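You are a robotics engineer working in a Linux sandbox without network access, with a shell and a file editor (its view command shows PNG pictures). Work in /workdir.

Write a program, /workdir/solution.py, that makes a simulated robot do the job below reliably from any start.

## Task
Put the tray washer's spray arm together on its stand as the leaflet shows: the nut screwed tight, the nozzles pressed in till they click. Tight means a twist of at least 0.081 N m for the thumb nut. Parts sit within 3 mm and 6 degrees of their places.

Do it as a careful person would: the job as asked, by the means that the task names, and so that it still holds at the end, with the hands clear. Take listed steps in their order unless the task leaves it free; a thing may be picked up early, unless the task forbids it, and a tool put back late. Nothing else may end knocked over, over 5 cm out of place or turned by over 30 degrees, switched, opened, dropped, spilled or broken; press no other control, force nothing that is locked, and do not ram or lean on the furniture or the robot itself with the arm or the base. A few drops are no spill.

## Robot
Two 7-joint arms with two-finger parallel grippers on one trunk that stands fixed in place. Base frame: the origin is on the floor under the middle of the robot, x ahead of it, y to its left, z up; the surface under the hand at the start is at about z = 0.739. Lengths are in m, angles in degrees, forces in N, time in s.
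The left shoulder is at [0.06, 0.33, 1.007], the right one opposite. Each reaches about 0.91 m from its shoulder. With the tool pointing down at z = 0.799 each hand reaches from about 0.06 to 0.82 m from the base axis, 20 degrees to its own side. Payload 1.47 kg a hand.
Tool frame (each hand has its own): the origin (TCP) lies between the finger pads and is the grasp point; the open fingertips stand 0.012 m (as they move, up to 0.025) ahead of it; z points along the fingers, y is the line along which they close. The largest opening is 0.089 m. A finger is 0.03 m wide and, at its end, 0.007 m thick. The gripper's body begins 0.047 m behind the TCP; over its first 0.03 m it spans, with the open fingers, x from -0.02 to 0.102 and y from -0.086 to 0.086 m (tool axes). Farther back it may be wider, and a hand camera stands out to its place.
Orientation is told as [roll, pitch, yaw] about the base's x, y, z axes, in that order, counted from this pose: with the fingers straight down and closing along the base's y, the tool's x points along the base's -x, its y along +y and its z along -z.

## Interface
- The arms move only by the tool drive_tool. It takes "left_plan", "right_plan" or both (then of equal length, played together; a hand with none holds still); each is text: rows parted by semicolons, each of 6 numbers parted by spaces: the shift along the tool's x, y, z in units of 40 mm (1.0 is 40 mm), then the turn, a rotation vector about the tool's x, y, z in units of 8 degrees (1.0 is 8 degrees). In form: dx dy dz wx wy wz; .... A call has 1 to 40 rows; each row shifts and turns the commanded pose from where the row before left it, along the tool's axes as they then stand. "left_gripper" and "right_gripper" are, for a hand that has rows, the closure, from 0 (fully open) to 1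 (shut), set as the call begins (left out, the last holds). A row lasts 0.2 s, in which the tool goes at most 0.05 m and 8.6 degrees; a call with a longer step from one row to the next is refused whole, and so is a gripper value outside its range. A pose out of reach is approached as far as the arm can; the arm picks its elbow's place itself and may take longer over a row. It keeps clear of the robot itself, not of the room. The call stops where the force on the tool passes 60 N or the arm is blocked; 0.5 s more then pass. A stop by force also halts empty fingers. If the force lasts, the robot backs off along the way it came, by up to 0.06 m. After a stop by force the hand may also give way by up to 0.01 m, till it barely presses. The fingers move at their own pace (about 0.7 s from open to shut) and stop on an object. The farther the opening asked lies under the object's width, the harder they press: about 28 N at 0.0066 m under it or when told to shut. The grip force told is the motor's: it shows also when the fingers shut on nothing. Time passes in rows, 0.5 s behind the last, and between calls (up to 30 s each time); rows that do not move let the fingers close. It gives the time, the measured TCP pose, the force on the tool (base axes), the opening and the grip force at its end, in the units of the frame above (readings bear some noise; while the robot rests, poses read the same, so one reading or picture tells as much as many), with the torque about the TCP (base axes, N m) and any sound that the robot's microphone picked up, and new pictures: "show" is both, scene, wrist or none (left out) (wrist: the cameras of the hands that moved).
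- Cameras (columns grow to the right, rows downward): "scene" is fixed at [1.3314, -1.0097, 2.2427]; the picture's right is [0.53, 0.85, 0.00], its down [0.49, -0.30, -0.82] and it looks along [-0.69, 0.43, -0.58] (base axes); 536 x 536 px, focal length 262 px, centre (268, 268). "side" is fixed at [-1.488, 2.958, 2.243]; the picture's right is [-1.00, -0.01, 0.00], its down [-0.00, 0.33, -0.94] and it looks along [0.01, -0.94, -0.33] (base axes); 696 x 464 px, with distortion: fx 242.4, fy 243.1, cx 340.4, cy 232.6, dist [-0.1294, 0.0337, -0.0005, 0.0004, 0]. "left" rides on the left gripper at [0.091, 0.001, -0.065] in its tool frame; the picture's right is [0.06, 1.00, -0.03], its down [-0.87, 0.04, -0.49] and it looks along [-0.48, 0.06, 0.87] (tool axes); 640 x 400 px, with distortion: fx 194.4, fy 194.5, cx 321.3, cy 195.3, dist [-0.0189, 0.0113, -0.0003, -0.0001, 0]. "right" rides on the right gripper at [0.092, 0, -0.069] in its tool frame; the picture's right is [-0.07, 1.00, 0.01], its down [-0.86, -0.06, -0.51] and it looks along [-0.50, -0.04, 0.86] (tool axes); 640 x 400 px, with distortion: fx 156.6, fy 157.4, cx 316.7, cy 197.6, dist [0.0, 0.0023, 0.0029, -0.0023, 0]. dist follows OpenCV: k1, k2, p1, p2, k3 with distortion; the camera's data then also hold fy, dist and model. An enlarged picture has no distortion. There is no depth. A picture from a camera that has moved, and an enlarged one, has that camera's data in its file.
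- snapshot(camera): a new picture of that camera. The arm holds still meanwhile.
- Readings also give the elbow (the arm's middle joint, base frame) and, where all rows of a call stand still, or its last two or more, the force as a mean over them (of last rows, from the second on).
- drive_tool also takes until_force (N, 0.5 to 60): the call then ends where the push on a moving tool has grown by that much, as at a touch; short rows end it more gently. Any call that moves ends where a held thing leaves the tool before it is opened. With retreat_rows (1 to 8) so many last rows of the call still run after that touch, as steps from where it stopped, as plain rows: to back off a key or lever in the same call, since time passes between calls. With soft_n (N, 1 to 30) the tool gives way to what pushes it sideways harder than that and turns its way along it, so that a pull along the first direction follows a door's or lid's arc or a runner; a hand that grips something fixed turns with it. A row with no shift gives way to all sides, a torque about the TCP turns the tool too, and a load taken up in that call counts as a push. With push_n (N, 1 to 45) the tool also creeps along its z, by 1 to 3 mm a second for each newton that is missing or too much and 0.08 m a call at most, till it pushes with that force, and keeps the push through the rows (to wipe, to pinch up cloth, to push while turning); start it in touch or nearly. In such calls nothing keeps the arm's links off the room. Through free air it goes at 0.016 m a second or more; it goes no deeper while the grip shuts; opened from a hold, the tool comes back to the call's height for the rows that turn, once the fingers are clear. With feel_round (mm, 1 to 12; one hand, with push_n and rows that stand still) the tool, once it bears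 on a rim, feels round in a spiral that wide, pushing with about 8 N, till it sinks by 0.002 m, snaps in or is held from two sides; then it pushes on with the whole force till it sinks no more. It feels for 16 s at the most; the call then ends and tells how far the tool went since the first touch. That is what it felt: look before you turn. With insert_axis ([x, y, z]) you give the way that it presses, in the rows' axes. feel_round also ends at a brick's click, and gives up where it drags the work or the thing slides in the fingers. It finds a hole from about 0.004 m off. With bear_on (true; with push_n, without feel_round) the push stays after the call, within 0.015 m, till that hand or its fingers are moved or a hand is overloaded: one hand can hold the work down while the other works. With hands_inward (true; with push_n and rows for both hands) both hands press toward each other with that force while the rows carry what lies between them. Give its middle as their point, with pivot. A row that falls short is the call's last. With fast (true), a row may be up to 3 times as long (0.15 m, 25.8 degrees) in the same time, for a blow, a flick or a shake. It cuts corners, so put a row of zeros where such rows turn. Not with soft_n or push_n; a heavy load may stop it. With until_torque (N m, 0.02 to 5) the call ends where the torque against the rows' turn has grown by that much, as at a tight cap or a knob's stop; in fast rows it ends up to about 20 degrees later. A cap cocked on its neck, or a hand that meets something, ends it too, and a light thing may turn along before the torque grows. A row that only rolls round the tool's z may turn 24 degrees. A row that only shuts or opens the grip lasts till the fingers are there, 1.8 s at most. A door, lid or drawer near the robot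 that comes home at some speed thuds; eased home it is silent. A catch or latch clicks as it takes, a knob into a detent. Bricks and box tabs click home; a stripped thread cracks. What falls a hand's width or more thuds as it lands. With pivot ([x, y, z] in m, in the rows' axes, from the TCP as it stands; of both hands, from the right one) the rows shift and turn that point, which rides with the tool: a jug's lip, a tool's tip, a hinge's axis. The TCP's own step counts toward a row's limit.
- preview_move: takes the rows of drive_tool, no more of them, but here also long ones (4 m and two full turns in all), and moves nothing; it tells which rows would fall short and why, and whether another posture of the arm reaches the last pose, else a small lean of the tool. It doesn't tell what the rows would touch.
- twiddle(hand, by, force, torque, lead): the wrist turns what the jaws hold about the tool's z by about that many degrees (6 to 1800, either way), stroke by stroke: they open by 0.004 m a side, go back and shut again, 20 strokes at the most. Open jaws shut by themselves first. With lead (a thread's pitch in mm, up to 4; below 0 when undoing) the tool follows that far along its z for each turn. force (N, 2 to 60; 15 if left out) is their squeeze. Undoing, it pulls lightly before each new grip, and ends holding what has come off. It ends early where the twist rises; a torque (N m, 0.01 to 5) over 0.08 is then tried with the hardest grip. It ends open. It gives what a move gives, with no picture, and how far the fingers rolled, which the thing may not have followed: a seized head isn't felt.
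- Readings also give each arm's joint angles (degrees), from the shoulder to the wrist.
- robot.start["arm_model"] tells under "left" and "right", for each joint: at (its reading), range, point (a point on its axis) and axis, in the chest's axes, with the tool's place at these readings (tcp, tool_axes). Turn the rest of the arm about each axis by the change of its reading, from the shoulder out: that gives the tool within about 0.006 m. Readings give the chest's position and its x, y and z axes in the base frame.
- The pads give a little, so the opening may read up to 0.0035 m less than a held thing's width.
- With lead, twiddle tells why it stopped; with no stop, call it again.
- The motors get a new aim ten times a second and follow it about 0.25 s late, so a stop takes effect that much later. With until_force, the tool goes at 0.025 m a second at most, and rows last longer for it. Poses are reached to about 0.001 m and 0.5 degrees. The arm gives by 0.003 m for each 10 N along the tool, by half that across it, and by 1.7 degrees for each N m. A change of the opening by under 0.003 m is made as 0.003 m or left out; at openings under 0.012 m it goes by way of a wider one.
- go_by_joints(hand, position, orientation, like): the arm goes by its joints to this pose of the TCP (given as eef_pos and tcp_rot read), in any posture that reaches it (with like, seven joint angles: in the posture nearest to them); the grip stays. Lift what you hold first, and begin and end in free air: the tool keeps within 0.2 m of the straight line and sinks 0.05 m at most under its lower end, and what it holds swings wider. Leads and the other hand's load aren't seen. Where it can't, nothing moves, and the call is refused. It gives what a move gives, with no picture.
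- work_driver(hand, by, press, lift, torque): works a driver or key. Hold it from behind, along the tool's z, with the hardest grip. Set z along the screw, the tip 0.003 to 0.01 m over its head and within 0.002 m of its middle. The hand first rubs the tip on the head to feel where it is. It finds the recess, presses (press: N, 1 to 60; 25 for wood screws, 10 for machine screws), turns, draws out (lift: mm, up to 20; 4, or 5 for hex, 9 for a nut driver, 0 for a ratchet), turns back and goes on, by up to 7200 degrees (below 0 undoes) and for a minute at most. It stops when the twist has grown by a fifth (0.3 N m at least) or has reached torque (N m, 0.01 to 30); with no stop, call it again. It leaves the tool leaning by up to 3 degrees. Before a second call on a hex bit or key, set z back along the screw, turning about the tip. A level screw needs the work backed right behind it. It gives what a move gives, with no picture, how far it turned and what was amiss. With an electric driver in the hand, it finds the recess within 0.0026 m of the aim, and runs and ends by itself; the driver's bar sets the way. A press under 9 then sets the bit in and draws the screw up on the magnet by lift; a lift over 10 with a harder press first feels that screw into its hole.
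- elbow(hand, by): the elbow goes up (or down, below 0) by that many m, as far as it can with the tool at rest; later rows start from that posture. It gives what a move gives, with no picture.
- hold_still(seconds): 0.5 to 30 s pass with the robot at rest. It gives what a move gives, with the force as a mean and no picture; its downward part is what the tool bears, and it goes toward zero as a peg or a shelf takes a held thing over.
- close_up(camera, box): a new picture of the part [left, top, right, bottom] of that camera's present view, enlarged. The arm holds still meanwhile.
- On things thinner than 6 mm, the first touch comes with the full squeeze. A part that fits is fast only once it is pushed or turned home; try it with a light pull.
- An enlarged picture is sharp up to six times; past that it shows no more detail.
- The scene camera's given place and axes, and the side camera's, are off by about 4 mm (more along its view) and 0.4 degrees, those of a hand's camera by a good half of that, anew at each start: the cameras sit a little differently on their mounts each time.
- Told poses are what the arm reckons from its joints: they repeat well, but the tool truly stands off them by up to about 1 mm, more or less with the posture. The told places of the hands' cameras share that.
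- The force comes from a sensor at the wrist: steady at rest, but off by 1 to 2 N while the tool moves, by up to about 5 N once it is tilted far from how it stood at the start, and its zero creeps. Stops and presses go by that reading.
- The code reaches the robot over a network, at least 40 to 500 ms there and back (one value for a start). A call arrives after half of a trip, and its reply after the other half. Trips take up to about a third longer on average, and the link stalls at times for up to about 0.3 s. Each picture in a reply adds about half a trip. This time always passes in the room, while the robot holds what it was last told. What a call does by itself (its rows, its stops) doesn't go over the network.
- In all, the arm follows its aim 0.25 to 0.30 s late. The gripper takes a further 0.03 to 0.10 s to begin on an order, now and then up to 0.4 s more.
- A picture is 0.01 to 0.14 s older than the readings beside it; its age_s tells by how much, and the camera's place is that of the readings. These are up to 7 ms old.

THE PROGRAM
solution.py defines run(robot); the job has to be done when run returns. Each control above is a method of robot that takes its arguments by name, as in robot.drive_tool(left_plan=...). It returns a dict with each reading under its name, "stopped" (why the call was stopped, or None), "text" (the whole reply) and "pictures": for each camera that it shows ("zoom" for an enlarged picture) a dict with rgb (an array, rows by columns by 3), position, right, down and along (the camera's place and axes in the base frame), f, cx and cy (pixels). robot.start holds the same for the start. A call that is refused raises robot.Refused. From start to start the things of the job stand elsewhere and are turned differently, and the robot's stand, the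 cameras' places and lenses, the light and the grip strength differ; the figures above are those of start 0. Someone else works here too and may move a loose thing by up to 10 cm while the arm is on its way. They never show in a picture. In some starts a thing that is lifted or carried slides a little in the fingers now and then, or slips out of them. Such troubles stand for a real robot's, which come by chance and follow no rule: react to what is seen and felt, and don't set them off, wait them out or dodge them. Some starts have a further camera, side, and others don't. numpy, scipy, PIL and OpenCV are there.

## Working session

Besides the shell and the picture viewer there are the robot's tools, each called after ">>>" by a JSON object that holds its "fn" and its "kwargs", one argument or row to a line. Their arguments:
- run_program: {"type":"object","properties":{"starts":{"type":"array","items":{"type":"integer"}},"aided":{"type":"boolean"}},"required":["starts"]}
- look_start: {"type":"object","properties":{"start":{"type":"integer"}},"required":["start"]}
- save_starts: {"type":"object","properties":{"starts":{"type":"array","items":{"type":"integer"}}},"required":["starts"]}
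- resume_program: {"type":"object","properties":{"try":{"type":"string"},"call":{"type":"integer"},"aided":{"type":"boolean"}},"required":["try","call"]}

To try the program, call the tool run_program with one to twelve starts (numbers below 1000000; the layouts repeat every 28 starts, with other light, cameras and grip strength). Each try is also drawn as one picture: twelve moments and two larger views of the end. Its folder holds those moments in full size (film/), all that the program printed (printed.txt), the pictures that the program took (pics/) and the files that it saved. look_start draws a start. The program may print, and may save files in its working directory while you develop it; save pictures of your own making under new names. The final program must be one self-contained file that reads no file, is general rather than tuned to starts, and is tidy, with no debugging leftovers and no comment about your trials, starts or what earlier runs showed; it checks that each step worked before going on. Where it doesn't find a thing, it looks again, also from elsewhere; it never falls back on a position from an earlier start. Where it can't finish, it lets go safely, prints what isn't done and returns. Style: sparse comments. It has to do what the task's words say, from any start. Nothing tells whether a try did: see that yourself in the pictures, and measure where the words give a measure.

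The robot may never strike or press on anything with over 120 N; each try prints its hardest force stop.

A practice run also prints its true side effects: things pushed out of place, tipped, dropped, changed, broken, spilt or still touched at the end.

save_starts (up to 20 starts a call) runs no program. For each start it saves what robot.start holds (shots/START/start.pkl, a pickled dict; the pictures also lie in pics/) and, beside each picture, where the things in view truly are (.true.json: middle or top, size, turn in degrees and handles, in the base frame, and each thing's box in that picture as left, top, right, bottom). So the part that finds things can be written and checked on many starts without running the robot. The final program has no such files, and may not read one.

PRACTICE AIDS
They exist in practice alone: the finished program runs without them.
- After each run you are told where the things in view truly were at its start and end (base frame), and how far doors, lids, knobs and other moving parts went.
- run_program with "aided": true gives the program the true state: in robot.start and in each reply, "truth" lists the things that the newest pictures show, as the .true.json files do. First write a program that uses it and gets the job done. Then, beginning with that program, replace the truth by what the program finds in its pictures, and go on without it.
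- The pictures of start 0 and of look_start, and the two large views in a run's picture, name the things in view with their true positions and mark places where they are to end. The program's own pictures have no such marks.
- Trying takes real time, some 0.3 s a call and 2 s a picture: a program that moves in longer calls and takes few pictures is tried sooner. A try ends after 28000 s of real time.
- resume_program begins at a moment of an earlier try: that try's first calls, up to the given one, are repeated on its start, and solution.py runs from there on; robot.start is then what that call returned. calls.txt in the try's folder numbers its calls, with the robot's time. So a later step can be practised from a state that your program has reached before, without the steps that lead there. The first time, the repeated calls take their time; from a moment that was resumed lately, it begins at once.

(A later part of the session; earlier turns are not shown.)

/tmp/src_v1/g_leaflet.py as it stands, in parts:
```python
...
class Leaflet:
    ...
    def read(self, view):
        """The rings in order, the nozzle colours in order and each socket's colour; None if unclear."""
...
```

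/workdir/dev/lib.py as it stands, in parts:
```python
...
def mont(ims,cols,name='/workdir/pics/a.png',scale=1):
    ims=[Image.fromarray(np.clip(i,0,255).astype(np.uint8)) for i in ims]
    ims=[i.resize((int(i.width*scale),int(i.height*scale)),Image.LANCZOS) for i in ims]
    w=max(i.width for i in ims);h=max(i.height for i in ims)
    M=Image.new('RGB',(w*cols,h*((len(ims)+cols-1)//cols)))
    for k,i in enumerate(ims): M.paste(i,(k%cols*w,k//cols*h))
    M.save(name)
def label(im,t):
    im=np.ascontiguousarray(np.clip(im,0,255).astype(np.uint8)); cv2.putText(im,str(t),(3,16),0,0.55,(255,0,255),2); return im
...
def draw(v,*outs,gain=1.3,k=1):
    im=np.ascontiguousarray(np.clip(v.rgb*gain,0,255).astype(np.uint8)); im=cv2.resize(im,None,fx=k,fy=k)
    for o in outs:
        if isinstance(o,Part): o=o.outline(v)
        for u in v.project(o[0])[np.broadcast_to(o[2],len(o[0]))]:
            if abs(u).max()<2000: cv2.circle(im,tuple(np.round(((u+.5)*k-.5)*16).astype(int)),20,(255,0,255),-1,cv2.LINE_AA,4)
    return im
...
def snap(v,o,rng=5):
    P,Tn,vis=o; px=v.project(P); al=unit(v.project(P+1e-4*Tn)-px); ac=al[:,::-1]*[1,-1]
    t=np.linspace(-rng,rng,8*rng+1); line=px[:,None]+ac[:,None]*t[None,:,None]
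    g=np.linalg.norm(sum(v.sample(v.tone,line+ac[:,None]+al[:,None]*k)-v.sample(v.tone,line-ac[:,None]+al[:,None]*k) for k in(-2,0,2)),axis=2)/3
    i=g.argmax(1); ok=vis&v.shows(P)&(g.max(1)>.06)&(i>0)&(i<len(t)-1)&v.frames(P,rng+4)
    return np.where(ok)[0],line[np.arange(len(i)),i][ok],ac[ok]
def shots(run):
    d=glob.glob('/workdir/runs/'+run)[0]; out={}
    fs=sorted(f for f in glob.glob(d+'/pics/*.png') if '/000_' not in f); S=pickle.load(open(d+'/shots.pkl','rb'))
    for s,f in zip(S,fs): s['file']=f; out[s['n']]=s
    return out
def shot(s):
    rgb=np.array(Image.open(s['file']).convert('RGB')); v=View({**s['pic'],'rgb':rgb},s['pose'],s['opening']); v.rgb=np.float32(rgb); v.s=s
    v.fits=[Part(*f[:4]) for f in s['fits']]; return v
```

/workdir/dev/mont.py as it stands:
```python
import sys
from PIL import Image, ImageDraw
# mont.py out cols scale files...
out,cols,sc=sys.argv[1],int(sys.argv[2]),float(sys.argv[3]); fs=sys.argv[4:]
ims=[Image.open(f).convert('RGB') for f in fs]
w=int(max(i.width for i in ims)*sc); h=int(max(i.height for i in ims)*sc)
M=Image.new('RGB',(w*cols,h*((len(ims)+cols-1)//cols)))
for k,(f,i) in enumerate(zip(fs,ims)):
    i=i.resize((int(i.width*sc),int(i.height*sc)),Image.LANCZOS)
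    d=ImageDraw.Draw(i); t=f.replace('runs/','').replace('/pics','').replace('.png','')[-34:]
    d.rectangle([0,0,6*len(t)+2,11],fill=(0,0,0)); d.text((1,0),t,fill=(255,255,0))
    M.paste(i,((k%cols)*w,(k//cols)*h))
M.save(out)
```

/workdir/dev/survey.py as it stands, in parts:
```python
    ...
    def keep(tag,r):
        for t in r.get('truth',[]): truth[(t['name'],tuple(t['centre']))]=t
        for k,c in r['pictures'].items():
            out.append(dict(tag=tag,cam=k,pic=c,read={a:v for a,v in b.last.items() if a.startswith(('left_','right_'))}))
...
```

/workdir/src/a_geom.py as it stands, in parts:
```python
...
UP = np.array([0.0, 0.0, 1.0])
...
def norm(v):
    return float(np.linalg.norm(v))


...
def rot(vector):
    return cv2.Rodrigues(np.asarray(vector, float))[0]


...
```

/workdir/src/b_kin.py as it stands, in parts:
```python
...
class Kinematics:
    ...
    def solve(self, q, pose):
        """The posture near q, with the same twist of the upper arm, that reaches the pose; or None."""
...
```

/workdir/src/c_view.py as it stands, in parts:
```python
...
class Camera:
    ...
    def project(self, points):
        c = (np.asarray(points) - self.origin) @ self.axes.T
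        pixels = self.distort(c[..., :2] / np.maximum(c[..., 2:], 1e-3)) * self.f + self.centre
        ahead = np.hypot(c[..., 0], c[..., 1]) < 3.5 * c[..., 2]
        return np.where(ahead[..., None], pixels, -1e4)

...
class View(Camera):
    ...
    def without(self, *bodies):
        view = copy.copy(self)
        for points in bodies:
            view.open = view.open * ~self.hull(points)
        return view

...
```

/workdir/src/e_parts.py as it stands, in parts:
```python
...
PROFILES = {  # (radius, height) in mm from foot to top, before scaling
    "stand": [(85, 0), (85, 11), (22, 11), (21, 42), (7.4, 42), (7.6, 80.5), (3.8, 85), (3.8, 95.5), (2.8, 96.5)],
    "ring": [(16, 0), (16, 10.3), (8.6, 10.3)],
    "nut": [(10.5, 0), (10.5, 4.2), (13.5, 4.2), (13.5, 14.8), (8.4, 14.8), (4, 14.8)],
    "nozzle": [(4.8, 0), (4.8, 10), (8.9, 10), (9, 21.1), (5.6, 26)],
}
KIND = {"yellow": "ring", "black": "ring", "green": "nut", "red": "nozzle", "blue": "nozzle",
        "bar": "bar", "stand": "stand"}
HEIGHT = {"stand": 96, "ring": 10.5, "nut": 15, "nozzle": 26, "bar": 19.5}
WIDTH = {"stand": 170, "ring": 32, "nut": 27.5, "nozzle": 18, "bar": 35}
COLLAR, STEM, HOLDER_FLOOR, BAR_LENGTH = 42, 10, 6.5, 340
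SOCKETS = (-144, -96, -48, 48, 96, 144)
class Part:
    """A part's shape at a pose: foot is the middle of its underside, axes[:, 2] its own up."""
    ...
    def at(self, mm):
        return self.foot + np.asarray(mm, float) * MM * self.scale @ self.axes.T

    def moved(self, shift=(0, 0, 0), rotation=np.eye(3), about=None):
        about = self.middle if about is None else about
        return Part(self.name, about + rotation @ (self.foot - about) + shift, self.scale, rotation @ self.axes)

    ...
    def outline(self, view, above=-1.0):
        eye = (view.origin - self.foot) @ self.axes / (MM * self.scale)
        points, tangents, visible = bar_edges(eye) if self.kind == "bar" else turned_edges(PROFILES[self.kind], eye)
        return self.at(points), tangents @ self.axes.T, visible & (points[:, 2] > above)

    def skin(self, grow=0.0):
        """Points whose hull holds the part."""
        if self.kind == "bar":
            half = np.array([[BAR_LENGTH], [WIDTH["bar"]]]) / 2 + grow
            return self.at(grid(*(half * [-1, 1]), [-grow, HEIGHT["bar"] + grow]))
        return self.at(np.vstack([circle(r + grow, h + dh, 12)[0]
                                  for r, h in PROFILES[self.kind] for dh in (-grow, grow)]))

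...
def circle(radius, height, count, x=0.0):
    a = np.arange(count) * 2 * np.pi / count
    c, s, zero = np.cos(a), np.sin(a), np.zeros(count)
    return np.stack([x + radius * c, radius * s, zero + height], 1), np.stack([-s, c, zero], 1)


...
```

>>> {"fn": "run_program", "kwargs": {
  "starts": [1,39,34,44],
  "aided": true
}}

```text
start 1: the program ran to its end; ended at 661 s after 319 calls; force stops 0; side effects: none; picture: runs/022_start1/film.png
truly, at the start (base frame, m): spindle stand middle [0.679, 0.051, 0.789], turned -88.0 degrees; black bearing ring middle [0.766, -0.118, 0.744], turned -79.0 degrees; yellow bearing ring middle [0.688, 0.319, 0.744], turned -59.0 degrees; spray arm middle [0.469, 0.272, 0.749], turned -106.0 degrees; red nozzle middle [0.52, -0.231, 0.76], turned 129.0 degrees; blue nozzle middle [0.583, -0.314, 0.76], turned -155.0 degrees; blue nozzle middle [0.551, -0.272, 0.76], turned -169.0 degrees; blue nozzle middle [0.565, -0.198, 0.76], turned -172.0 degrees; blue nozzle middle [0.596, -0.239, 0.76], turned -105.0 degrees; red nozzle middle [0.627, -0.28, 0.76], turned 37.0 degrees; thumb nut middle [0.664, 0.199, 0.747], turned -65.0 degrees; nozzle holder middle [0.574, -0.256, 0.748], turned -53.0 degrees
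truly, at the end (base frame, m): spindle stand middle [0.679, 0.051, 0.789], turned -88.0 degrees; black bearing ring middle [0.679, 0.051, 0.789], turned -61.0 degrees; yellow bearing ring middle [0.679, 0.051, 0.82], turned -85.0 degrees; spray arm middle [0.679, 0.051, 0.805], turned 135.0 degrees; red nozzle middle [0.785, -0.054, 0.817], turned 9.0 degrees; blue nozzle middle [0.609, 0.121, 0.817], turned -16.0 degrees; blue nozzle middle [0.644, 0.086, 0.817], turned -167.0 degrees; blue nozzle middle [0.715, 0.016, 0.818], turned -157.0 degrees; blue nozzle middle [0.75, -0.019, 0.818], turned -76.0 degrees; red nozzle middle [0.574, 0.156, 0.818], turned 43.0 degrees; thumb nut middle [0.679, 0.051, 0.834], turned 173.0 degrees
#56 the black ring is not seen in its place
#216 the blue nozzle did not click
#253 the red nozzle did not click
#288 the red nozzle did not click
The spray arm is assembled.

start 39: the program ran to its end; ended at 593 s after 320 calls; force stops 0; side effects: none; picture: runs/022_start39/film.png
truly, at the start (base frame, m): spindle stand middle [0.618, -0.047, 0.795], turned 91.0 degrees; yellow bearing ring middle [0.596, -0.472, 0.753], turned 104.0 degrees; black bearing ring middle [0.644, -0.233, 0.753], turned 50.0 degrees; spray arm middle [0.739, -0.311, 0.757], turned 92.0 degrees; red nozzle middle [0.679, 0.149, 0.767], turned -85.0 degrees; blue nozzle middle [0.728, 0.134, 0.767], turned -9.0 degrees; blue nozzle middle [0.706, 0.241, 0.767], turned 74.0 degrees; blue nozzle middle [0.692, 0.195, 0.767], turned -115.0 degrees; blue nozzle middle [0.742, 0.18, 0.767], turned -179.0 degrees; red nozzle middle [0.755, 0.226, 0.767], turned 74.0 degrees; thumb nut middle [0.556, 0.126, 0.755], turned 50.0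 degrees; leaflet middle [0.408, -0.038, 0.873], turned 89.0 degrees; descaling basin middle [0.42, 0.371, 0.789], turned 68.0 degrees; nozzle holder middle [0.717, 0.187, 0.756], turned 74.0 degrees
truly, at the end (base frame, m): spindle stand middle [0.614, -0.051, 0.795], turned 86.0 degrees; yellow bearing ring middle [0.614, -0.051, 0.794], turned 142.0 degrees; black bearing ring middle [0.614, -0.051, 0.823], turned 63.0 degrees; spray arm middle [0.615, -0.051, 0.809], turned 67.0 degrees; red nozzle middle [0.561, -0.18, 0.822], turned -86.0 degrees; blue nozzle middle [0.65, 0.034, 0.821], turned 62.0 degrees; blue nozzle middle [0.632, -0.009, 0.821], turned -36.0 degrees; blue nozzle middle [0.597, -0.094, 0.821], turned -130.0 degrees; blue nozzle middle [0.579, -0.137, 0.821], turned -173.0 degrees; red nozzle middle [0.668, 0.076, 0.821], turned -69.0 degrees; thumb nut middle [0.614, -0.051, 0.836], turned -28.0 degrees; citric acid box middle [0.345, -0.588, 0.772], turned 56.0 degrees; descaling basin middle [0.42, 0.371, 0.789], turned 68.0 degrees
#234 the red nozzle did not click
#267 the bar is not seen on its stand
#278 the red nozzle did not click
#291 the red nozzle did not click
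The spray arm is assembled.

start 34: the program ran to its end; ended at 281 s after 208 calls; force stops 0; side effects: none; picture: runs/022_start34/film.png
truly, at the start (base frame, m): spindle stand middle [0.572, -0.069, 0.792], turned 88.0 degrees; yellow bearing ring middle [0.609, -0.175, 0.748], turned -24.0 degrees; black bearing ring middle [0.501, -0.302, 0.748], turned 75.0 degrees; spray arm middle [0.874, -0.127, 0.753], turned 103.0 degrees; red nozzle middle [0.609, 0.128, 0.763], turned 88.0 degrees; blue nozzle middle [0.665, 0.177, 0.763], turned 137.0 degrees; blue nozzle middle [0.662, 0.076, 0.763], turned 37.0 degrees; blue nozzle middle [0.607, 0.078, 0.763], turned 133.0 degrees; blue nozzle middle [0.663, 0.126, 0.763], turned -50.0 degrees; red nozzle middle [0.611, 0.179, 0.763], turned -137.0 degrees; thumb nut middle [0.503, 0.205, 0.75], turned 99.0 degrees; leaflet middle [0.386, -0.068, 0.872], turned 100.0 degrees; descaling basin middle [0.369, 0.421, 0.784], turned 131.0 degrees; nozzle holder middle [0.636, 0.127, 0.751], turned 88.0 degrees
truly, at the end (base frame, m): spindle stand middle [0.572, -0.068, 0.792], turned 88.0 degrees; black bearing ring middle [0.573, -0.068, 0.822], turned 119.0 degrees; spray arm middle [0.573, -0.069, 0.807], turned 110.0 degrees; red nozzle middle [0.609, 0.128, 0.763], turned 88.0 degrees; blue nozzle middle [0.665, 0.177, 0.763], turned 137.0 degrees; blue nozzle middle [0.662, 0.076, 0.763], turned 37.0 degrees; blue nozzle middle [0.607, 0.078, 0.763], turned 133.0 degrees; blue nozzle middle [0.663, 0.126, 0.763], turned -50.0 degrees; red nozzle middle [0.611, 0.179, 0.763], turned -137.0 degrees; thumb nut middle [0.572, -0.068, 0.844], turned 83.0 degrees; descaling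 basin middle [0.369, 0.421, 0.784], turned 131.0 degrees; citric acid box middle [0.314, -0.521, 0.768], turned 80.0 degrees
#144 the green nut is not seen in its place
#206 the green nut was not found
Stopped: the green nut was not found. Not done: putting on the green nut, screwing the nut tight, pressing in a blue nozzle, pressing in a blue nozzle, pressing in a blue nozzle, pressing in a blue nozzle, pressing in a red nozzle, pressing in a red nozzle, trying the nut once more.

start 44: the program ran to its end; ended at 117 s after 99 calls; force stops 0; side effects: none; picture: runs/022_start44/film.png
truly, at the start (base frame, m): spindle stand middle [0.739, 0.03, 0.786], turned -93.0 degrees; yellow bearing ring middle [0.753, 0.309, 0.742], turned -105.0 degrees; black bearing ring middle [0.699, -0.26, 0.742], turned -118.0 degrees; spray arm middle [0.537, 0.162, 0.746], turned -111.0 degrees; red nozzle middle [0.597, -0.266, 0.757], turned -162.0 degrees; blue nozzle middle [0.598, -0.152, 0.757], turned 179.0 degrees; blue nozzle middle [0.621, -0.222, 0.757], turned -14.0 degrees; blue nozzle middle [0.645, -0.178, 0.757], turned 152.0 degrees; blue nozzle middle [0.55, -0.24, 0.757], turned 115.0 degrees; red nozzle middle [0.574, -0.196, 0.757], turned -78.0 degrees; thumb nut middle [0.77, 0.238, 0.744], turned -89.0 degrees; nozzle holder middle [0.597, -0.209, 0.745], turned -119.0 degrees
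truly, at the end (base frame, m): spindle stand middle [0.739, 0.03, 0.786], turned -93.0 degrees; yellow bearing ring middle [0.739, 0.03, 0.785], turned -139.0 degrees; black bearing ring middle [0.699, -0.26, 0.742], turned -118.0 degrees; spray arm middle [0.537, 0.16, 0.746], turned 69.0 degrees; red nozzle middle [0.597, -0.266, 0.757], turned -162.0 degrees; blue nozzle middle [0.598, -0.152, 0.757], turned 179.0 degrees; blue nozzle middle [0.621, -0.222, 0.757], turned -14.0 degrees; blue nozzle middle [0.645, -0.178, 0.757], turned 152.0 degrees; blue nozzle middle [0.55, -0.24, 0.757], turned 115.0 degrees; red nozzle middle [0.574, -0.196, 0.757], turned -78.0 degrees; thumb nut middle [0.77, 0.238, 0.744], turned -89.0 degrees
#73 the stand is not where it was
#77 the stand is not where it was
#81 the stand is not where it was
#85 the stand is not where it was
#89 the stand is not where it was
#93 the stand is not where it was
Stopped: the stand is not where it was. Not done: putting on the bar, putting on the black ring, putting on the green nut, screwing the nut tight, pressing in a blue nozzle, pressing in a blue nozzle, pressing in a blue nozzle, pressing in a blue nozzle, pressing in a red nozzle, pressing in a red nozzle, trying the nut once more.
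```

```bash
cd /workdir; for r in 022_start1 022_start39; do grep -B2 -A1 "feel_round" runs/$r/log.txt | grep -v "close_up\|let_go" | sed 's/insert_axis=([0-9]*)//; s/the commanded pose is now.*//; s/tool went since the first touch//' | cut -c1-230; echo; done
```

```text
 > lower left 0.825
  #76 t105 drive l until_force=7 p[679.6 50.3 849.1] r[0 -0 130] F[-1.6 1.8 -2] w35.7 stopped in row 10: the force on the tool changed by as much as was asked; the commanded pose now lies on the row's line, as far al
  #77 t114 drive l feel_round=4 push_n=9  p[678.7 50.5 820.9] r[-0 0 130] F[0 0.3 -0.1] w35.7 the left : [-0.001, 0.0003, 0.0] | stopped in row 2: it sank and bears again, or is held from two sides; 
 = lower True 
--
 > lower left 0.863
  #118 t162 drive l until_force=7 p[680 51.3 866] r[-0 -0 -165] F[-0.5 0.4 -0.8] w29.7 stopped in row 5: the force on the tool changed by as much as was asked; the commanded pose now lies on the row's line, as far alo
  #119 t180 drive l feel_round=4 push_n=9  p[679.5 51.4 861.3] r[-0 0 -165] F[-9.2 3.2 12.2] w29.7 the left : [-0.0001, -0.0001, -0.0005]
 = lower True 
--
  #151 t372 drive l  p[709.5 14.6 852.7] r[-0 10 130] F[0.7 0 0.2] w18.4 
 = present (<blue [712.6 13.5 816.9] y130.2 t0.0>, ([709.5 14.7 838] y130 l-10)) 
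 #152 t376 drive l feel_round=3 push_n=45  p[712.4 13.7 840.4] r[0 9 131] F[-1.7 0.4 4.5] w18.4 the left : [0.002, -0.0003, -0.0093] | heard: snap | stopped in row 2: it sank and bears again, or is held from two sides; 
 #153 t377 drive l  p[712.4 13.8 840.7] r[0 9 131] F[0.5 -0.1 0.6] w18.4 
--
  #174 t402 drive l  p[642.7 91.1 853.8] r[-0 20 132] F[0.8 0.2 0.5] w18.9 
 = present (<blue [646.2 89.3 816.9] y132.2 t0.0>, ([642.7 90.6 839.7] y132 l-20)) 
 #175 t407 drive l feel_round=3 push_n=45  p[645 91.5 840.7] r[0 21 132] F[-1.2 0.7 3.9] w18.9 the left : [0.0016, 0.0016, -0.0094] | heard: snap | stopped in row 2: it sank and bears again, or is held from two sides; 
 #176 t408 drive l  p[645.1 91.5 840.9] r[0 21 132] F[-1 0.4 1.7] w18.9 
--
  #195 t429 drive l  p[740.5 -23.4 853.4] r[0 20 145] F[0.8 -0.1 -0.3] w18.4 
 = present (<blue [744.9 -25.2 816.9] y130.0 t0.0>, ([740.5 -23.7 839.5] y145 l-20)) 
 #196 t434 drive l feel_round=3 push_n=45  p[744.1 -23 839] r[-1 20 145] F[-1.6 0.9 3.7] w18.4 the left : [0.0025, 0.001, -0.0076] | heard: snap | stopped in row 2: it sank and bears again, or is held from two sides; 
 #197 t435 drive l  p[744 -22.9 839.3] r[-1 20 145] F[0.8 -0.3 1.2] w18.4 
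--
  #215 t457 drive r  p[610 128.6 855.6] r[0 -12 102] F[-0.2 -0.1 0.3] w18.4 
 = present (<blue [612.1 126.3 816.9] y132.4 t0.0>, ([610 129 841.4] y102 l12)) 
 #216 t475 drive r feel_round=3 push_n=45  p[609.4 127.7 848] r[-0 -12 101] F[-1.9 3 8.8] w18.4 the right : [-0.0016, -0.0015, -0.0005]
!! press_in Trouble('the blue nozzle did not click')
--
  #231 t494 drive r  p[613.5 120.7 854.8] r[0 -12 -30] F[-0.4 0.2 0.2] w18.4 
 = present (<blue [609.6 124 816.9] y134.4 t0.0>, ([612.8 120.6 840] y-31 l12)) 
 #232 t506 drive r feel_round=4 push_n=45  p[613.1 126.6 836.3] r[0 -13 -31] F[-2.3 -0.3 3.2] w18.4 the right : [-0.0011, 0.0057, -0.013] | heard: snap | stopped in row 2: it sank and bears again, or is held from two sides; 
 #233 t507 drive r  p[613.1 126.7 837] r[0 -13 -31] F[-0.5 0.5 0.6] w18.4 
--
  #252 t530 drive r  p[779.6 -59.2 851.2] r[-0 20 -136] F[-0.4 -0.2 0.7] w18.4 
 = present (<red [784.8 -57.1 816.9] y133.8 t0.0>, ([779 -59.3 836.8] y-136 l-20)) 
 #253 t547 drive r feel_round=3 push_n=45  p[778 -60.4 846] r[0 20 -137] F[-1.9 2 8.4] w18.4 the right : [-0.0022, -0.0021, -0.0007]
!! press_in Trouble('the red nozzle did not click')
--
  #266 t559 drive r  p[779.8 -59.7 854.4] r[0 20 178] F[-0.5 0.4 0.2] w18.4 
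 = present (<red [783.5 -58.4 816.9] y133.1 t0.0>, ([779.6 -59 840.3] y178 l-20)) 
 #267 t564 drive r feel_round=4 push_n=45  p[785 -52.9 835.3] r[-2 21 178] F[-1.6 0.6 5.5] w18.4 the right : [0.0055, 0.0055, -0.0091] | heard: snap | stopped in row 2: it sank and bears again, or is held from two sides; 
 #268 t564 drive r  p[784.5 -53.6 836.1] r[-2 21 178] F[-0.4 1.1 2.2] w18.4 
--
  #287 t588 drive r  p[566.6 154.9 850.8] r[0 0 166] F[-0.9 0.6 0.2] w18.9 
 = present (<red [570.8 156.4 816.9] y136.3 t0.0>, ([566.5 155.1 836.3] y166 l0)) 
 #288 t606 drive r feel_round=3 push_n=45  p[566.2 153.8 841.9] r[-0 1 167] F[0 1 8.2] w18.9 the right : [-0.0016, -0.0016, -0.0006]
!! press_in Trouble('the red nozzle did not click')
--
  #298 t616 drive r  p[567.9 155.2 851.3] r[-0 -0 123] F[-0.8 0.1 0.7] w18.9 
 = present (<red [567.3 152.6 816.9] y138.3 t0.0>, ([567.5 155.2 836.5] y123 l0)) 
 #299 t630 drive r feel_round=4 push_n=45  p[575.7 159.9 831.8] r[-1 -0 122] F[-2 -0.9 5.8] w18.9 the right : [0.0072, 0.0037, -0.0106] | heard: snap | stopped in row 2: it sank and bears again, or is held from two sides; 
 #300 t631 drive r  p[575.8 160.2 832.7] r[-1 -0 122] F[-1.4 0 2.4] w18.9 

  #146 t299 drive l  p[600.1 -93.2 859.2] r[0 0 -112] F[0.2 0.7 0.2] w17.1 
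 = present (<blue [600.1 -91.4 822.1] y68.0 t0.0>, ([599.8 -93.1 845.4] y-112 l0)) 
 #147 t309 drive l feel_round=3 push_n=45  p[606.1 -92 847.1] r[-0 -1 -112] F[-0.3 1.4 2.5] w17.1 the left : [0.0057, 0.0017, -0.0091] | heard: snap | stopped in row 2: it sank and bears again, or is held from two sides; 
 #148 t310 drive l  p[606.2 -92 847.4] r[-0 -1 -112] F[0.7 0.4 -0.2] w17.1 
--
  #167 t332 drive l  p[631.4 -1.1 858.7] r[0 0 74] F[0.1 0.3 0.2] w16.7 
 = present (<blue [629.6 -3.3 822.1] y74.8 t0.0>, ([631.4 -1.2 845.3] y75 l0)) 
 #168 t343 drive l feel_round=3 push_n=45  p[632.4 -4.9 846.6] r[0 -1 74] F[-0.8 0.4 3.1] w16.7 the left : [-0.0001, -0.0035, -0.0092] | heard: snap | stopped in row 2: it sank and bears again, or is held from two sides; 
 #169 t343 drive l  p[632.2 -4.9 847.1] r[-0 -1 74] F[0.2 -0.1 0.4] w16.7 
--
  #188 t362 drive l  p[589.2 -134.6 861.5] r[0 10 87] F[0.1 0 0.5] w16.7 
 = present (<blue [589 -136.8 822.1] y72.2 t0.0>, ([589.8 -134.8 847.7] y87 l-10)) 
 #189 t371 drive l feel_round=3 push_n=45  p[589.4 -138.6 845.6] r[-1 9 87] F[-1.2 1.1 4.4] w16.7 the left : [-0.001, -0.0037, -0.0104] | heard: snap | stopped in row 2: it sank and bears again, or is held from two sides; 
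 #190 t371 drive l  p[589.6 -138.7 846] r[-1 9 87] F[0 0.6 2.1] w16.7 
--
  #210 t393 drive l  p[646.3 37.9 859.7] r[0 0 -108] F[0.1 0.2 0.6] w17.1 
 = present (<blue [646.5 40.2 822.1] y71.8 t0.0>, ([646.2 37.9 845.8] y-108 l-0)) 
 #211 t403 drive l feel_round=3 push_n=45  p[655.1 39 843.3] r[0 -2 -109] F[-0.8 1.1 3.8] w17.1 the left : [0.0074, 0.0015, -0.0104] | heard: snap | stopped in row 2: it sank and bears again, or is held from two sides; 
 #212 t404 drive l  p[655.2 38.8 843.9] r[0 -2 -109] F[0.5 0.6 0.7] w17.1 
--
  #233 t424 drive l  p[563.3 -177.9 860.6] r[-0 -12 -98] F[0.4 0.2 0.5] w17.1 
 = present (<red [562.6 -176.6 822.1] y66.9 t0.0>, ([563.1 -178.1 846.9] y-98 l12)) 
 #234 t442 drive l feel_round=3 push_n=45  p[565.9 -178.7 851.1] r[0 -12 -99] F[1.8 2.5 8.7] w17.1 the left : [0.0017, -0.0005, -0.0008]
!! press_in Trouble('the red nozzle did not click')
--
  #246 t452 drive l  p[566.1 -178.1 860.9] r[0 -12 -97] F[0.3 -0.1 0.4] w17.1 
 = present (<red [564.8 -177.5 822.1] y67.8 t0.0>, ([565.9 -178.4 847.7] y-97 l12)) 
 #247 t466 drive l feel_round=4 push_n=45  p[576.9 -194.9 835.9] r[5 -11 -97] F[2.6 7.4 23.1] w17.1 the left : [0.0102, -0.0165, -0.0158] | heard: snap | stopped in row 2: it sank and bears again, or is held from two sides; 
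 #248 t467 drive l  p[576.6 -195 836.5] r[5 -10 -98] F[2.5 8.3 20.6] w17.1 
--
  #277 t497 drive l  p[656.7 85.3 858.3] r[-0 0 74] F[0.5 0.1 0.1] w17.5 
 = present (<red [656.6 85.8 822.1] y73.7 t0.0>, ([656.5 85.1 844.6] y74 l0)) 
 #278 t515 drive l feel_round=4 push_n=45  p[655.8 81.4 849] r[-0 1 73] F[-1.4 -3.6 9.1] w17.5 the left : [-0.0015, -0.0031, -0.0006]
!! press_in Trouble('the red nozzle did not click')
--
  #290 t527 drive l  p[657.2 91.6 858] r[0 -1 118] F[0.2 0.1 0.7] w17.1 
 = present (<red [658 85.3 822.1] y73.1 t0.0>, ([657.5 91.5 844.8] y118 l1)) 
 #291 t545 drive l feel_round=4 push_n=45  p[658.2 88.9 848.9] r[0 -1 117] F[-1.4 -4 8.2] w17.1 the left : [-0.0005, -0.0025, 0.0002]
!! press_in Trouble('the red nozzle did not click')
--
  #301 t554 drive l  p[657.7 82.5 859.3] r[-0 -1 162] F[0 -0.2 0.2] w17.1 
 = present (<red [660 84.7 822.1] y72.2 t0.0>, ([657.4 82.6 845.2] y162 l1)) 
 #302 t567 drive l feel_round=4 push_n=45  p[663.3 78.2 840.4] r[-0 -0 162] F[-0.9 0.3 4.7] w17.1 the left : [0.0048, -0.0046, -0.0094] | heard: snap | stopped in row 2: it sank and bears again, or is held from two sides; 
 #303 t568 drive l  p[662.9 78 841.1] r[-1 -0 163] F[0.7 0 2.6] w17.1 
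```

```bash
cd /workdir; grep -B3 -m1 '!!' runs/022_start1/log.txt | cut -c1-150;  grep -B7 -m1 '!!' runs/022_start34/log.txt | cut -c1-150; grep -B8 -m1 '!!' runs/022_start44/log.txt | cut -c1-150; grep -A3 "> read_leaflet" runs/022_start44/log.txt | cut -c1-150; sed -n '/> thread bar/,/> close_on/p' runs/022_start34/log.txt | grep -v "close_up\|> confirm\|> take_st" | cut -c1-170
cat > dev/v.py <<'E'
exec(open('/workdir/dev/lib.py').read())
ims=[]
for a in sys.argv[1:]:
    if 'start' in a: S=shots(a); continue
    v=shot(S[int(a)]); ims.append(label(draw(v,*v.fits[-1:]),a))
mont(ims,2 if len(ims)<5 else 3,scale=1 if len(ims)<5 else .75)
E
python3 dev/v.py 022_start1 56 022_start34 144 022_start44 72 35
```

```text
  #56 close_up r
  fit <black [680 52.5 792.6] y0.0 t0.0 err[1 0.5 3.6] tt0> q0.47 
 = rise_over 0.00486 
!! thread Trouble('the black ring is not seen in its place')
 = lower True 
 #142 t184 drive l gripper=0.519 p[571 -69.6 867] r[-0 -0 150] F[0.1 -0.1 -0.1] w42.8 
 #143 t186 drive l  p[570.1 -69 915.7] r[-0 -0 150] F[0.1 0 -0.6] w42.8 
 > rise_over left <green [573.9 -69.1 835.8] y0.0 t0.0>
  #144 close_up l
  fit <green [573.1 -70.5 847.9] y0.0 t0.0 err[1.1 -2.5 3.9] tt0> q0.53 
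 = rise_over 0.0121 
!! thread Trouble('the green nut is not seen in its place')
  #70 t92 go_by l  p[534.6 159.4 871.8] r[-0 -12 69] F[-0.1 0.1 -2] w34.8 
  #71 t97 go_by l  p[737.6 34.1 886.7] r[-0 -12 -60] F[-0.5 0.1 -1.9] w34.8 
  > aim_at_spindle left <bar [739.7 30.4 800.3] y120.0 t0.0>
   #72 close_up l
   fit <stand [738 30.7 784.4] y0.0 t0.0 err[-1 0.7 -1.6] tt0> q0.17 
   > find_stand left
    #73 snapshot l
    fit <stand [738.5 29.6 785.9] y0.0 t0.0 err[-0.5 -0.4 -0.1] tt0> q0.19 
  !! aim_at_spindle Trouble('the stand is not where it was')
> read_leaflet 
 #34 t41 go_by l  p[519.8 550.8 1120.8] r[0 -0 -155] F[-0.5 0.2 -0.2] w88.8 
 #35 t45 go_by r  p[700 -5.8 1067.3] r[0 -35 3] F[-0.5 -0.2 -0.1] w88.8 
 #36 close_up r
> thread bar False
 > fetch bar (7)
  > plan_nudge <bar [872 -125 753.9] y103.5 t0.0 err[-2 2 0.9] tt0> (7) inf .
  = plan_nudge left 140 22 (-45, -30, -25) -> <bar [818.8 -149.2 753.9] y125.5 t0.0> 
  > draw_in left 140 22 (-45, -30, -25) -> <bar [818.8 -149.2 753.9] y125.5 t0.0>
   #55 t66 drive l gripper=1 p[519.9 550.3 1120.1] r[0 -0 -155] F[0.1 -0.1 0] w0.0 
   #56 t68 go_by r  p[519.7 -550.7 1120.5] r[-0 0 155] F[0.2 -0.1 -0.1] w46.8 
   #57 t70 go_by l  p[869.8 24.3 837.2] r[0 45 158] F[-0.2 -0.4 -0.4] w0.0 
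    fit <bar [872.5 -127.3 753.9] y103.2 t0.0 err[-1.5 -0.3 0.9] tt0> q0.61 
   = confirm <bar [872.5 -127.3 753.9] y103.2 t0.0 err[-1.5 -0.3 0.9] tt0> 
   #59 t72 drive l  p[871.5 22.6 807.5] r[0 45 158] F[0 -0.4 -0.2] w0.0 
   #60 t74 drive l until_force=6 p[871.4 22.7 783] r[0 45 158] F[0 -0.3 -0.2] w0.0 
   #61 t80 drive l until_force=12 p[761.1 -19.4 781.5] r[-0 25 165] F[-0.1 0 -0.3] w0.0 
   #62 t81 drive l  p[760.8 -19 836.6] r[-0 25 165] F[0 -0.2 -0.4] w0.0 
   > look_round left <bar [872.5 -127.3 753.9] y103.2 t0.0 err[-1.5 -0.3 0.9] tt0>
    #63 snapshot l
  > plan_nudge <bar [820.5 -151.3 753.9] y123.0 t0.0 err[-1.5 0.7 0.9] tt0> (7) inf .
  = plan_nudge right 140 8 (-20, -15, -10) -> <bar [803.5 -164.1 753.9] y131.0 t0.0> 
  > draw_in right 140 8 (-20, -15, -10) -> <bar [803.5 -164.1 753.9] y131.0 t0.0>
   #64 t83 drive r gripper=1 p[520 -550.3 1120.3] r[-0 0 155] F[0 -0.1 -0.2] w0.0 
   #65 t86 go_by l  p[520.6 549.5 1119.9] r[0 -0 -155] F[0 -0.3 0.1] w0.0 
   #66 t88 go_by r  p[773.6 -11.6 837.2] r[0 20 -156] F[0.1 0.3 -0.1] w0.0 
    fit <bar [822.4 -149.2 753.9] y124.6 t0.0 err[0.4 2.8 0.9] tt0> q0.55 
   = confirm <bar [822.4 -149.2 753.9] y124.6 t0.0 err[0.4 2.8 0.9] tt0> 
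   #68 t89 drive r  p[773 -14 807.6] r[0 20 -156] F[0 -0.4 0.1] w0.0 
   #69 t91 drive r until_force=6 p[771.9 -13 782.7] r[0 20 -156] F[0.1 -0.2 0] w0.0 
   #70 t96 drive r until_force=12 p[734.5 -38.5 781.4] r[-0 10 -157] F[0 -0.2 -0.2] w0.0 
   #71 t97 drive r  p[734.6 -38.4 835.9] r[-0 10 -157] F[0.1 -0.2 -0.4] w0.0 
   > look_round right <bar [822.4 -149.2 753.9] y124.6 t0.0 err[0.4 2.8 0.9] tt0>
    #72 snapshot r
  > plan_nudge <bar [804.4 -159.2 753.9] y132.0 t0.0 err[-1.6 5.8 0.9] tt0> (7) 10.5 .
  = plan_nudge right -55 30 (-35, -20, -10) -> <bar [733.8 -195.2 753.9] y102.0 t0.0> 
  > draw_in right -55 30 (-35, -20, -10) -> <bar [733.8 -195.2 753.9] y102.0 t0.0>
   #73 t98 drive r gripper=1 p[734.9 -38.3 836.9] r[-0 10 -157] F[0.3 -0.1 0] w0.0 
   #74 t100 go_by r  p[865.5 -176.8 837.5] r[0 35 -170] F[-0.1 -0.4 -0.1] w0.0 
    fit <bar [807.2 -162.4 753.9] y131.1 t0.0 err[1.2 2.6 0.9] tt0> q0.63 
   = confirm <bar [807.2 -162.4 753.9] y131.1 t0.0 err[1.2 2.6 0.9] tt0> 
   #76 t101 drive r  p[869.1 -179.5 808.8] r[-0 35 -170] F[0.1 0.1 -0.1] w0.0 
   #77 t103 drive r until_force=6 p[869.3 -180.1 782.4] r[-0 35 -170] F[-0.1 -0.4 0.4] w0.0 
   #78 t109 drive r until_force=12 p[775.8 -247.2 780.9] r[0 10 -174] F[0.1 0 0] w0.0 
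   #79 t110 drive r  p[776.5 -247 836.2] r[0 10 -174] F[0.1 -0.6 0.2] w0.0 
   > look_round right <bar [807.2 -162.4 753.9] y131.1 t0.0 err[1.2 2.6 0.9] tt0>
    #80 snapshot r
  > plan_nudge <bar [733.2 -212.4 753.9] y109.5 t0.0 err[2.2 -0.4 0.9] tt0> (7) 0.452 .
  > take <bar [733.2 -212.4 753.9] y109.5 t0.0 err[2.2 -0.4 0.9] tt0> right 110 0
   #81 t112 drive r gripper=0.441 p[776.6 -247 836.3] r[-0 10 -174] F[0 -0.2 0] w50.0 
   #82 t114 go_by r  p[733.1 -212.3 826.3] r[0 0 109] F[-0.1 -0.3 -0.1] w50.0 
    fit <bar [732 -213.9 753.9] y109.3 t0.0 err[1 -1.9 0.9] tt0> q0.56 
   = confirm <bar [732 -213.9 753.9] y109.3 t0.0 err[1 -1.9 0.9] tt0> 
   > close_on right <bar [732 -213.9 753.9] y109.3 t0.0 err[1 -1.9 0.9] tt0> ([732 -213.9 771.4] y109 l0)Traceback (most recent call last):
  File "/workdir/dev/v.py", line 5, in <module>
    v=shot(S[int(a)]); ims.append(label(draw(v,*v.fits[-1:]),a))
           ~^^^^^^^^
KeyError: 35
```

View /workdir/pics/a.png

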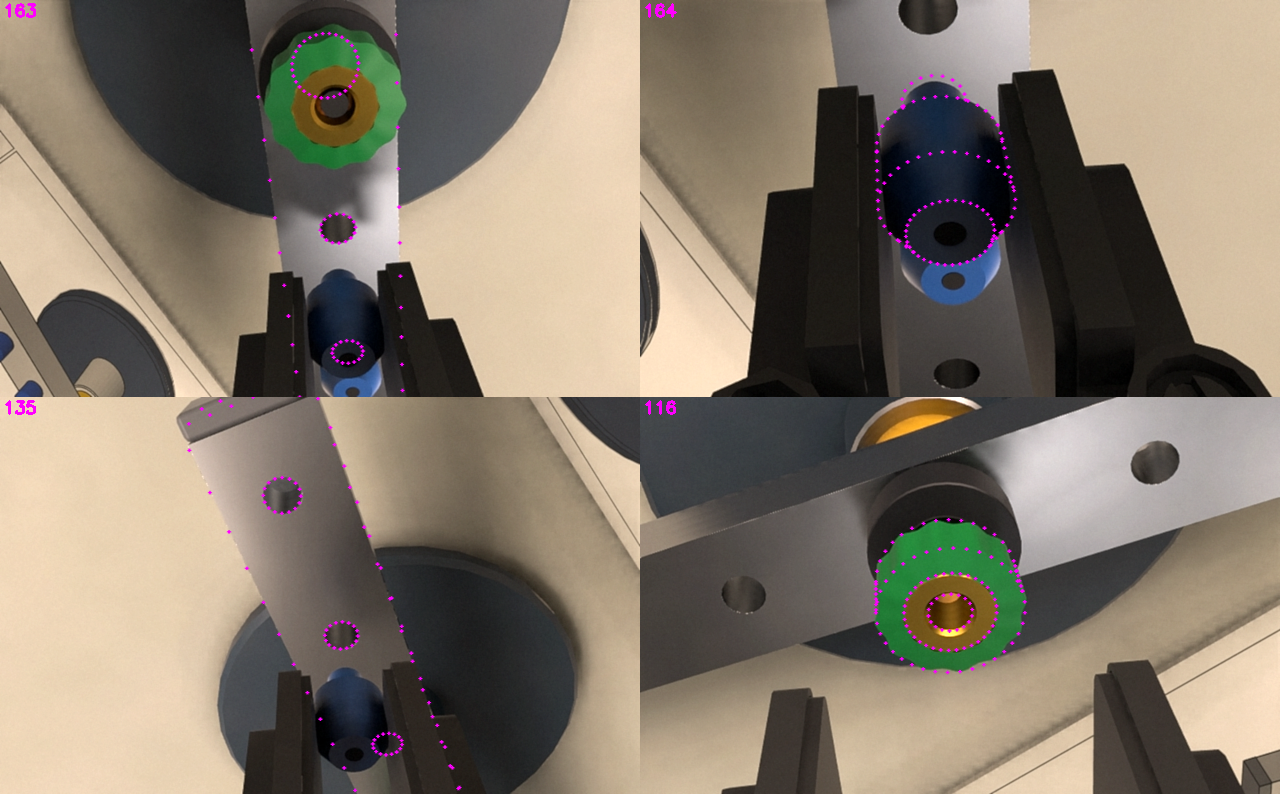

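```bash
cd /workdir && python3 dev/v.py 022_start1 56 022_start34 144 022_start44 72 36
```

```text
(no output)
```

View /workdir/pics/a.png

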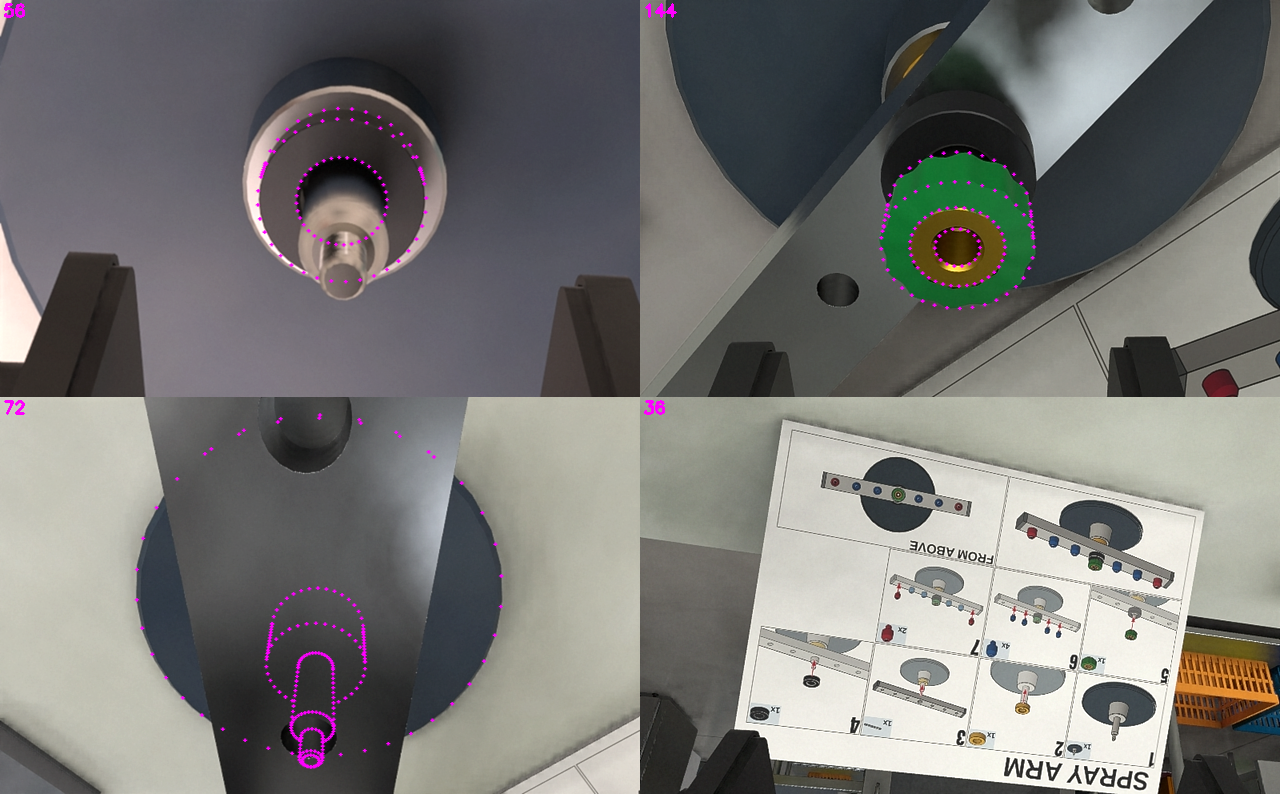

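```bash
cd /workdir && cat > dev/prof.py <<'E'
exec(open('/workdir/dev/lib.py').read())
from scipy.optimize import least_squares
NM={'yellow':'yellow bearing ring','black':'black bearing ring','green':'thumb nut','red':'red nozzle','blue':'blue nozzle','bar':'spray arm','stand':'spindle stand'}
kind=sys.argv[1]; items=[]
for run in sys.argv[2:]:
  for d in sorted(glob.glob('runs/'+run)):
    for n,s in shots(d[5:]).items():
        if not s['fits'] or KIND[s['fits'][-1][0]]!=kind or 'dist' in s['pic'] or s['fits'][-1][4]<.38: continue
        p=Part(*s['fits'][-1][:4]); ts=s['truth'].get(NM[p.name]); bar=None
        if not ts: continue
        t=min(ts,key=lambda t:norm(p.middle-t['centre']))
        if norm(p.middle-t['centre'])>.006: continue
        st=s['truth'].get('spindle stand'); held=s['opening']<p.width+.003
        if kind in('ring','nut') and not held and p.foot[2]>s['table']+.02: continue
        if kind=='stand' and s['opening']<.08: continue
        v=shot(s); v.tone=v.image/60
        if kind=='bar' and not(.03<s['opening']<.04):
            ob=[Part(k,np.array(u['centre'])-UP*HEIGHT[KIND[k]]*.0005,1).skin(3) for k in NM if k not in('bar','stand') for u in s['truth'].get(NM[k],[]) if u['centre'][2]>p.middle[2]]
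            v=v.without(*ob)
        items.append([v,p,t['centre'][2],held])
items=items[::max(1,len(items)//30)]
print(len(items),'z err before',np.round([1e3*(p.middle[2]-z) for v,p,z,h in items],1))
def get(): return np.array([WIDTH['bar'],BAR_LENGTH,HEIGHT['bar'],48.]) if kind=='bar' else np.array(PROFILES[kind],float).ravel()
def put(x):
    global BAR_LENGTH,SOCKETS
    if kind=='bar': WIDTH['bar'],BAR_LENGTH,HEIGHT['bar']=x[:3]; SOCKETS=tuple(x[3]*np.array([-3,-2,-1,1,2,3]))
x0=get(); x=x0.copy()
def pts(v,p,x):
    if kind=='bar': put(x); return p.outline(v)
    pr=x.reshape(-1,2); e=[circle(r,h,36 if r0>5 else 18) for (r,h),(r0,_) in zip(pr,PROFILES[kind])]
    P,T=(np.vstack(a) for a in zip(*e)); return p.at(P),T@p.axes.T,p.outline(v)[2][:len(P)]
for it,rng in enumerate((6,4,3,3)):
    H=np.eye(len(x))/1.0**2; g=(x0-x)/1.0**2; keep=[]; cnt=np.zeros(len(x)); R=[]
    for item in items:
        v,p,z,held=item; o=pts(v,p,x)
        if kind=='nozzle' and not held: o=(o[0],o[1],o[2]&(np.arange(len(o[2]))>=36))
        i,e,ac=snap(v,o,rng); res=lambda p,x:((v.project(pts(v,p,x)[0][i])-e)*ac).sum(1)
        r=res(p,x); mv=lambda d:p.moved(d[:3]*1e-3,rot(d[3:]*.01))
        A=np.stack([(res(p,x+.01*d)-r)*100 for d in np.eye(len(x))],1); B=np.stack([(res(mv(.01*d),x)-r)*100 for d in np.eye(6)],1)
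        w=1/(1+(r/(rng/3))**2); Pz=np.diag([0,0,4,4,4,1e-3]); gz=np.array([0,0,4e3*(z-p.middle[2]),*(np.cross(p.axes[:,2],UP)[:2]*400),0])
        C=np.linalg.inv((B.T*w)@B+Pz); AB=(A.T*w)@B; gb=-(B.T*w)@r+gz
        H+=(A.T*w)@A-AB@C@AB.T; g+=-(A.T*w)@r-AB@C@gb; keep.append((C,AB,gb)); cnt+=(abs(A)>1e-3).sum(0); R+=list(r)
    dx=np.linalg.solve(H,g); x=x+dx
    for item,(C,AB,gb) in zip(items,keep): d=C@(gb-AB.T@dx); item[1]=item[1].moved(d[:3]*1e-3,rot(d[3:]*.01))
print(np.round(x,2).reshape(-1,2).tolist(),cnt[::2],'res',np.median(np.abs(R)))
print('z err after',np.round([1e3*(p.middle[2]-z) for v,p,z,h in items],1))
ims=[draw(v,pts(v,p,x)) for v,p,z,h in items[1::max(1,len(items)//4)][:4]]; mont(ims,2,f'pics/{kind}.png',.75)
E
for k in nozzle ring nut bar stand; do echo $k; python3 dev/prof.py $k '022*' 018_start39; done
```

```text
nozzle
55 z err before [-1.7  1.8  2.3 -1.7  2.1  1.8 -1.7  2.4  2.2 -1.7  0.9 -0.8 -0.7  0.4 -1.7  2.   1.2  1.5  0.8 -1.7  0.8 -0.4  1.   1.2  1.5  2.5  0.3  1.5  2.7  2.5  1.5
  2.6  3.   1.5  2.2  2.8  1.5  1.9  2.3  0.4  1.7  1.5  2.2  2.8  1.6  2.5  1.6  2.5  2.5  0.1  2.2  2.1  0.1  1.8  1.9]
[[4.65, 1.24], [4.8, 10.0], [8.97, 10.06], [9.17, 21.43], [5.72, 26.45]] [ 272.    0.  888.  658. 1787.] res 0.2500000000000037
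z err after [-0.5 -0.5 -0.1 -0.7 -0.2 -0.4 -0.5 -0.1 -0.1 -0.7 -0.4 -1.2  1.2 -1.  -0.8 -0.3 -0.8 -1.3 -1.2 -0.7 -1.1 -0.6  2.3 -0.6  0.4  0.4  0.2  0.4  0.6  0.4  0.3
  0.2  0.7  0.1  0.2  0.8  0.5  0.4  0.7  1.2  0.1  0.5  0.2  0.7 -0.   0.7  0.   0.7  0.6  0.   0.2  0.2  0.2  0.  -0. ]
ring
27 z err before [-0.3  0.6  0.3 -0.3  1.1  1.1  1.3  1.6  0.5  1.3  1.4  0.8  1.5  1.   1.6  1.5  1.2  1.5  0.6  0.3  0.3  0.1  1.3  1.3  0.1  1.1  1.1]
[[16.08, 0.46], [15.95, 10.74], [8.71, 10.88]] [433. 769. 823.] res 0.25000000000000866
z err after [-0.1 -0.5 -0.7 -0.1 -0.4  0.1  0.2  0.3  0.1 -0.3  0.2 -0.3  0.8  0.3  0.7  0.4  0.4  0.6 -0.4 -1.1 -0.7 -0.   0.2  0.3  0.1  0.3  0.1]
nut
11 z err before [-1.   1.2  1.8  1.6  1.4  1.4  1.7  2.1  2.1  0.3  0.9]
[[11.03, 0.55], [10.5, 4.2], [13.78, 4.41], [13.79, 14.27], [8.56, 15.04], [4.26, 14.2]] [ 37.   0. 174. 282. 396. 180.] res 0.5000000000000007
z err after [-0.3 -0.7 -0.2  0.  -0.2 -0.2  0.4  0.7  0.8 -0.  -0.3]
bar
57 z err before [-0.6 -2.8 -3.  -2.8 -4.1 -2.2 -4.6 -4.4 -4.1 -1.6 -3.7 -1.2 -3.8 -3.2 -2.8 -5.6 -5.5 -4.9  0.9  0.9  0.9  0.9 -0.3 -1.2 -1.   1.8 -0.  -0.2 -0.4 -0.8 -2.1
 -0.5 -4.1 -0.9  1.4 -1.9 -0.3  0.4 -3.7 -2.8 -3.2 -3.4 -2.7 -2.2 -1.8  1.2 -1.7 -2.  -2.1 -2.1 -2.1 -2.1  0.5 -0.2 -0.8 -0.8 -2.3]
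stand
5 z err before [-0.4  1.   0.7 -0.1 -0.3]
[[85.28, 0.04], [85.26, 10.26], [22.62, 12.43], [20.74, 41.51], [7.44, 42.71], [7.89, 79.94], [3.68, 84.51], [3.55, 95.36], [2.72, 96.86]] [ 13. 167.  73. 153.  75. 111.  40.  67.  86.] res 0.2500000000000098
z err after [-0.4  0.2  0.7 -0.1 -0.3]Traceback (most recent call last):
  File "/workdir/dev/prof.py", line 41, in <module>
    C=np.linalg.inv((B.T*w)@B+Pz); AB=(A.T*w)@B; gb=-(B.T*w)@r+gz
    ainv = _umath_linalg.inv(a, signature=signature)
    raise LinAlgError("Singular matrix")
numpy.linalg.LinAlgError: Singular matrix
```

```bash
cd /workdir && sed -i 's/Pz=np.diag(\[0,0,4,4,4,1e-3\])/Pz=np.diag([.01,.01,4,4,4,1e-3])/' dev/prof.py && python3 dev/prof.py bar '022*' 018_start39 | tail -3; python3 dev/mont.py pics/a.png 1 0.9 pics/stand.png pics/bar.png
```

```text
[[34.47, 341.54], [17.66, 47.87]] [1741. 4574.] res 0.2500000000000179
z err after [-0.8 -0.8 -0.9 -0.6 -0.4 -0.4 -1.  -0.5 -0.9 -0.7 -0.6 -0.4 -1.4 -0.2 -0.4 -0.5 -0.6 -0.4 -0.5 -0.9 -0.1 -0.3  0.9 -0.1  0.3  0.9  1.1  1.   0.4  0.7  0.
  0.2 -0.  -0.2 -0.  -1.1  0.1  0.5  0.2 -0.1  0.1 -0.4  0.1  0.  -0.4 -0.1 -0.5 -0.9 -0.9 -0.9 -0.9 -0.9  0.   0.9  0.3 -0.1 -0. ]
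```

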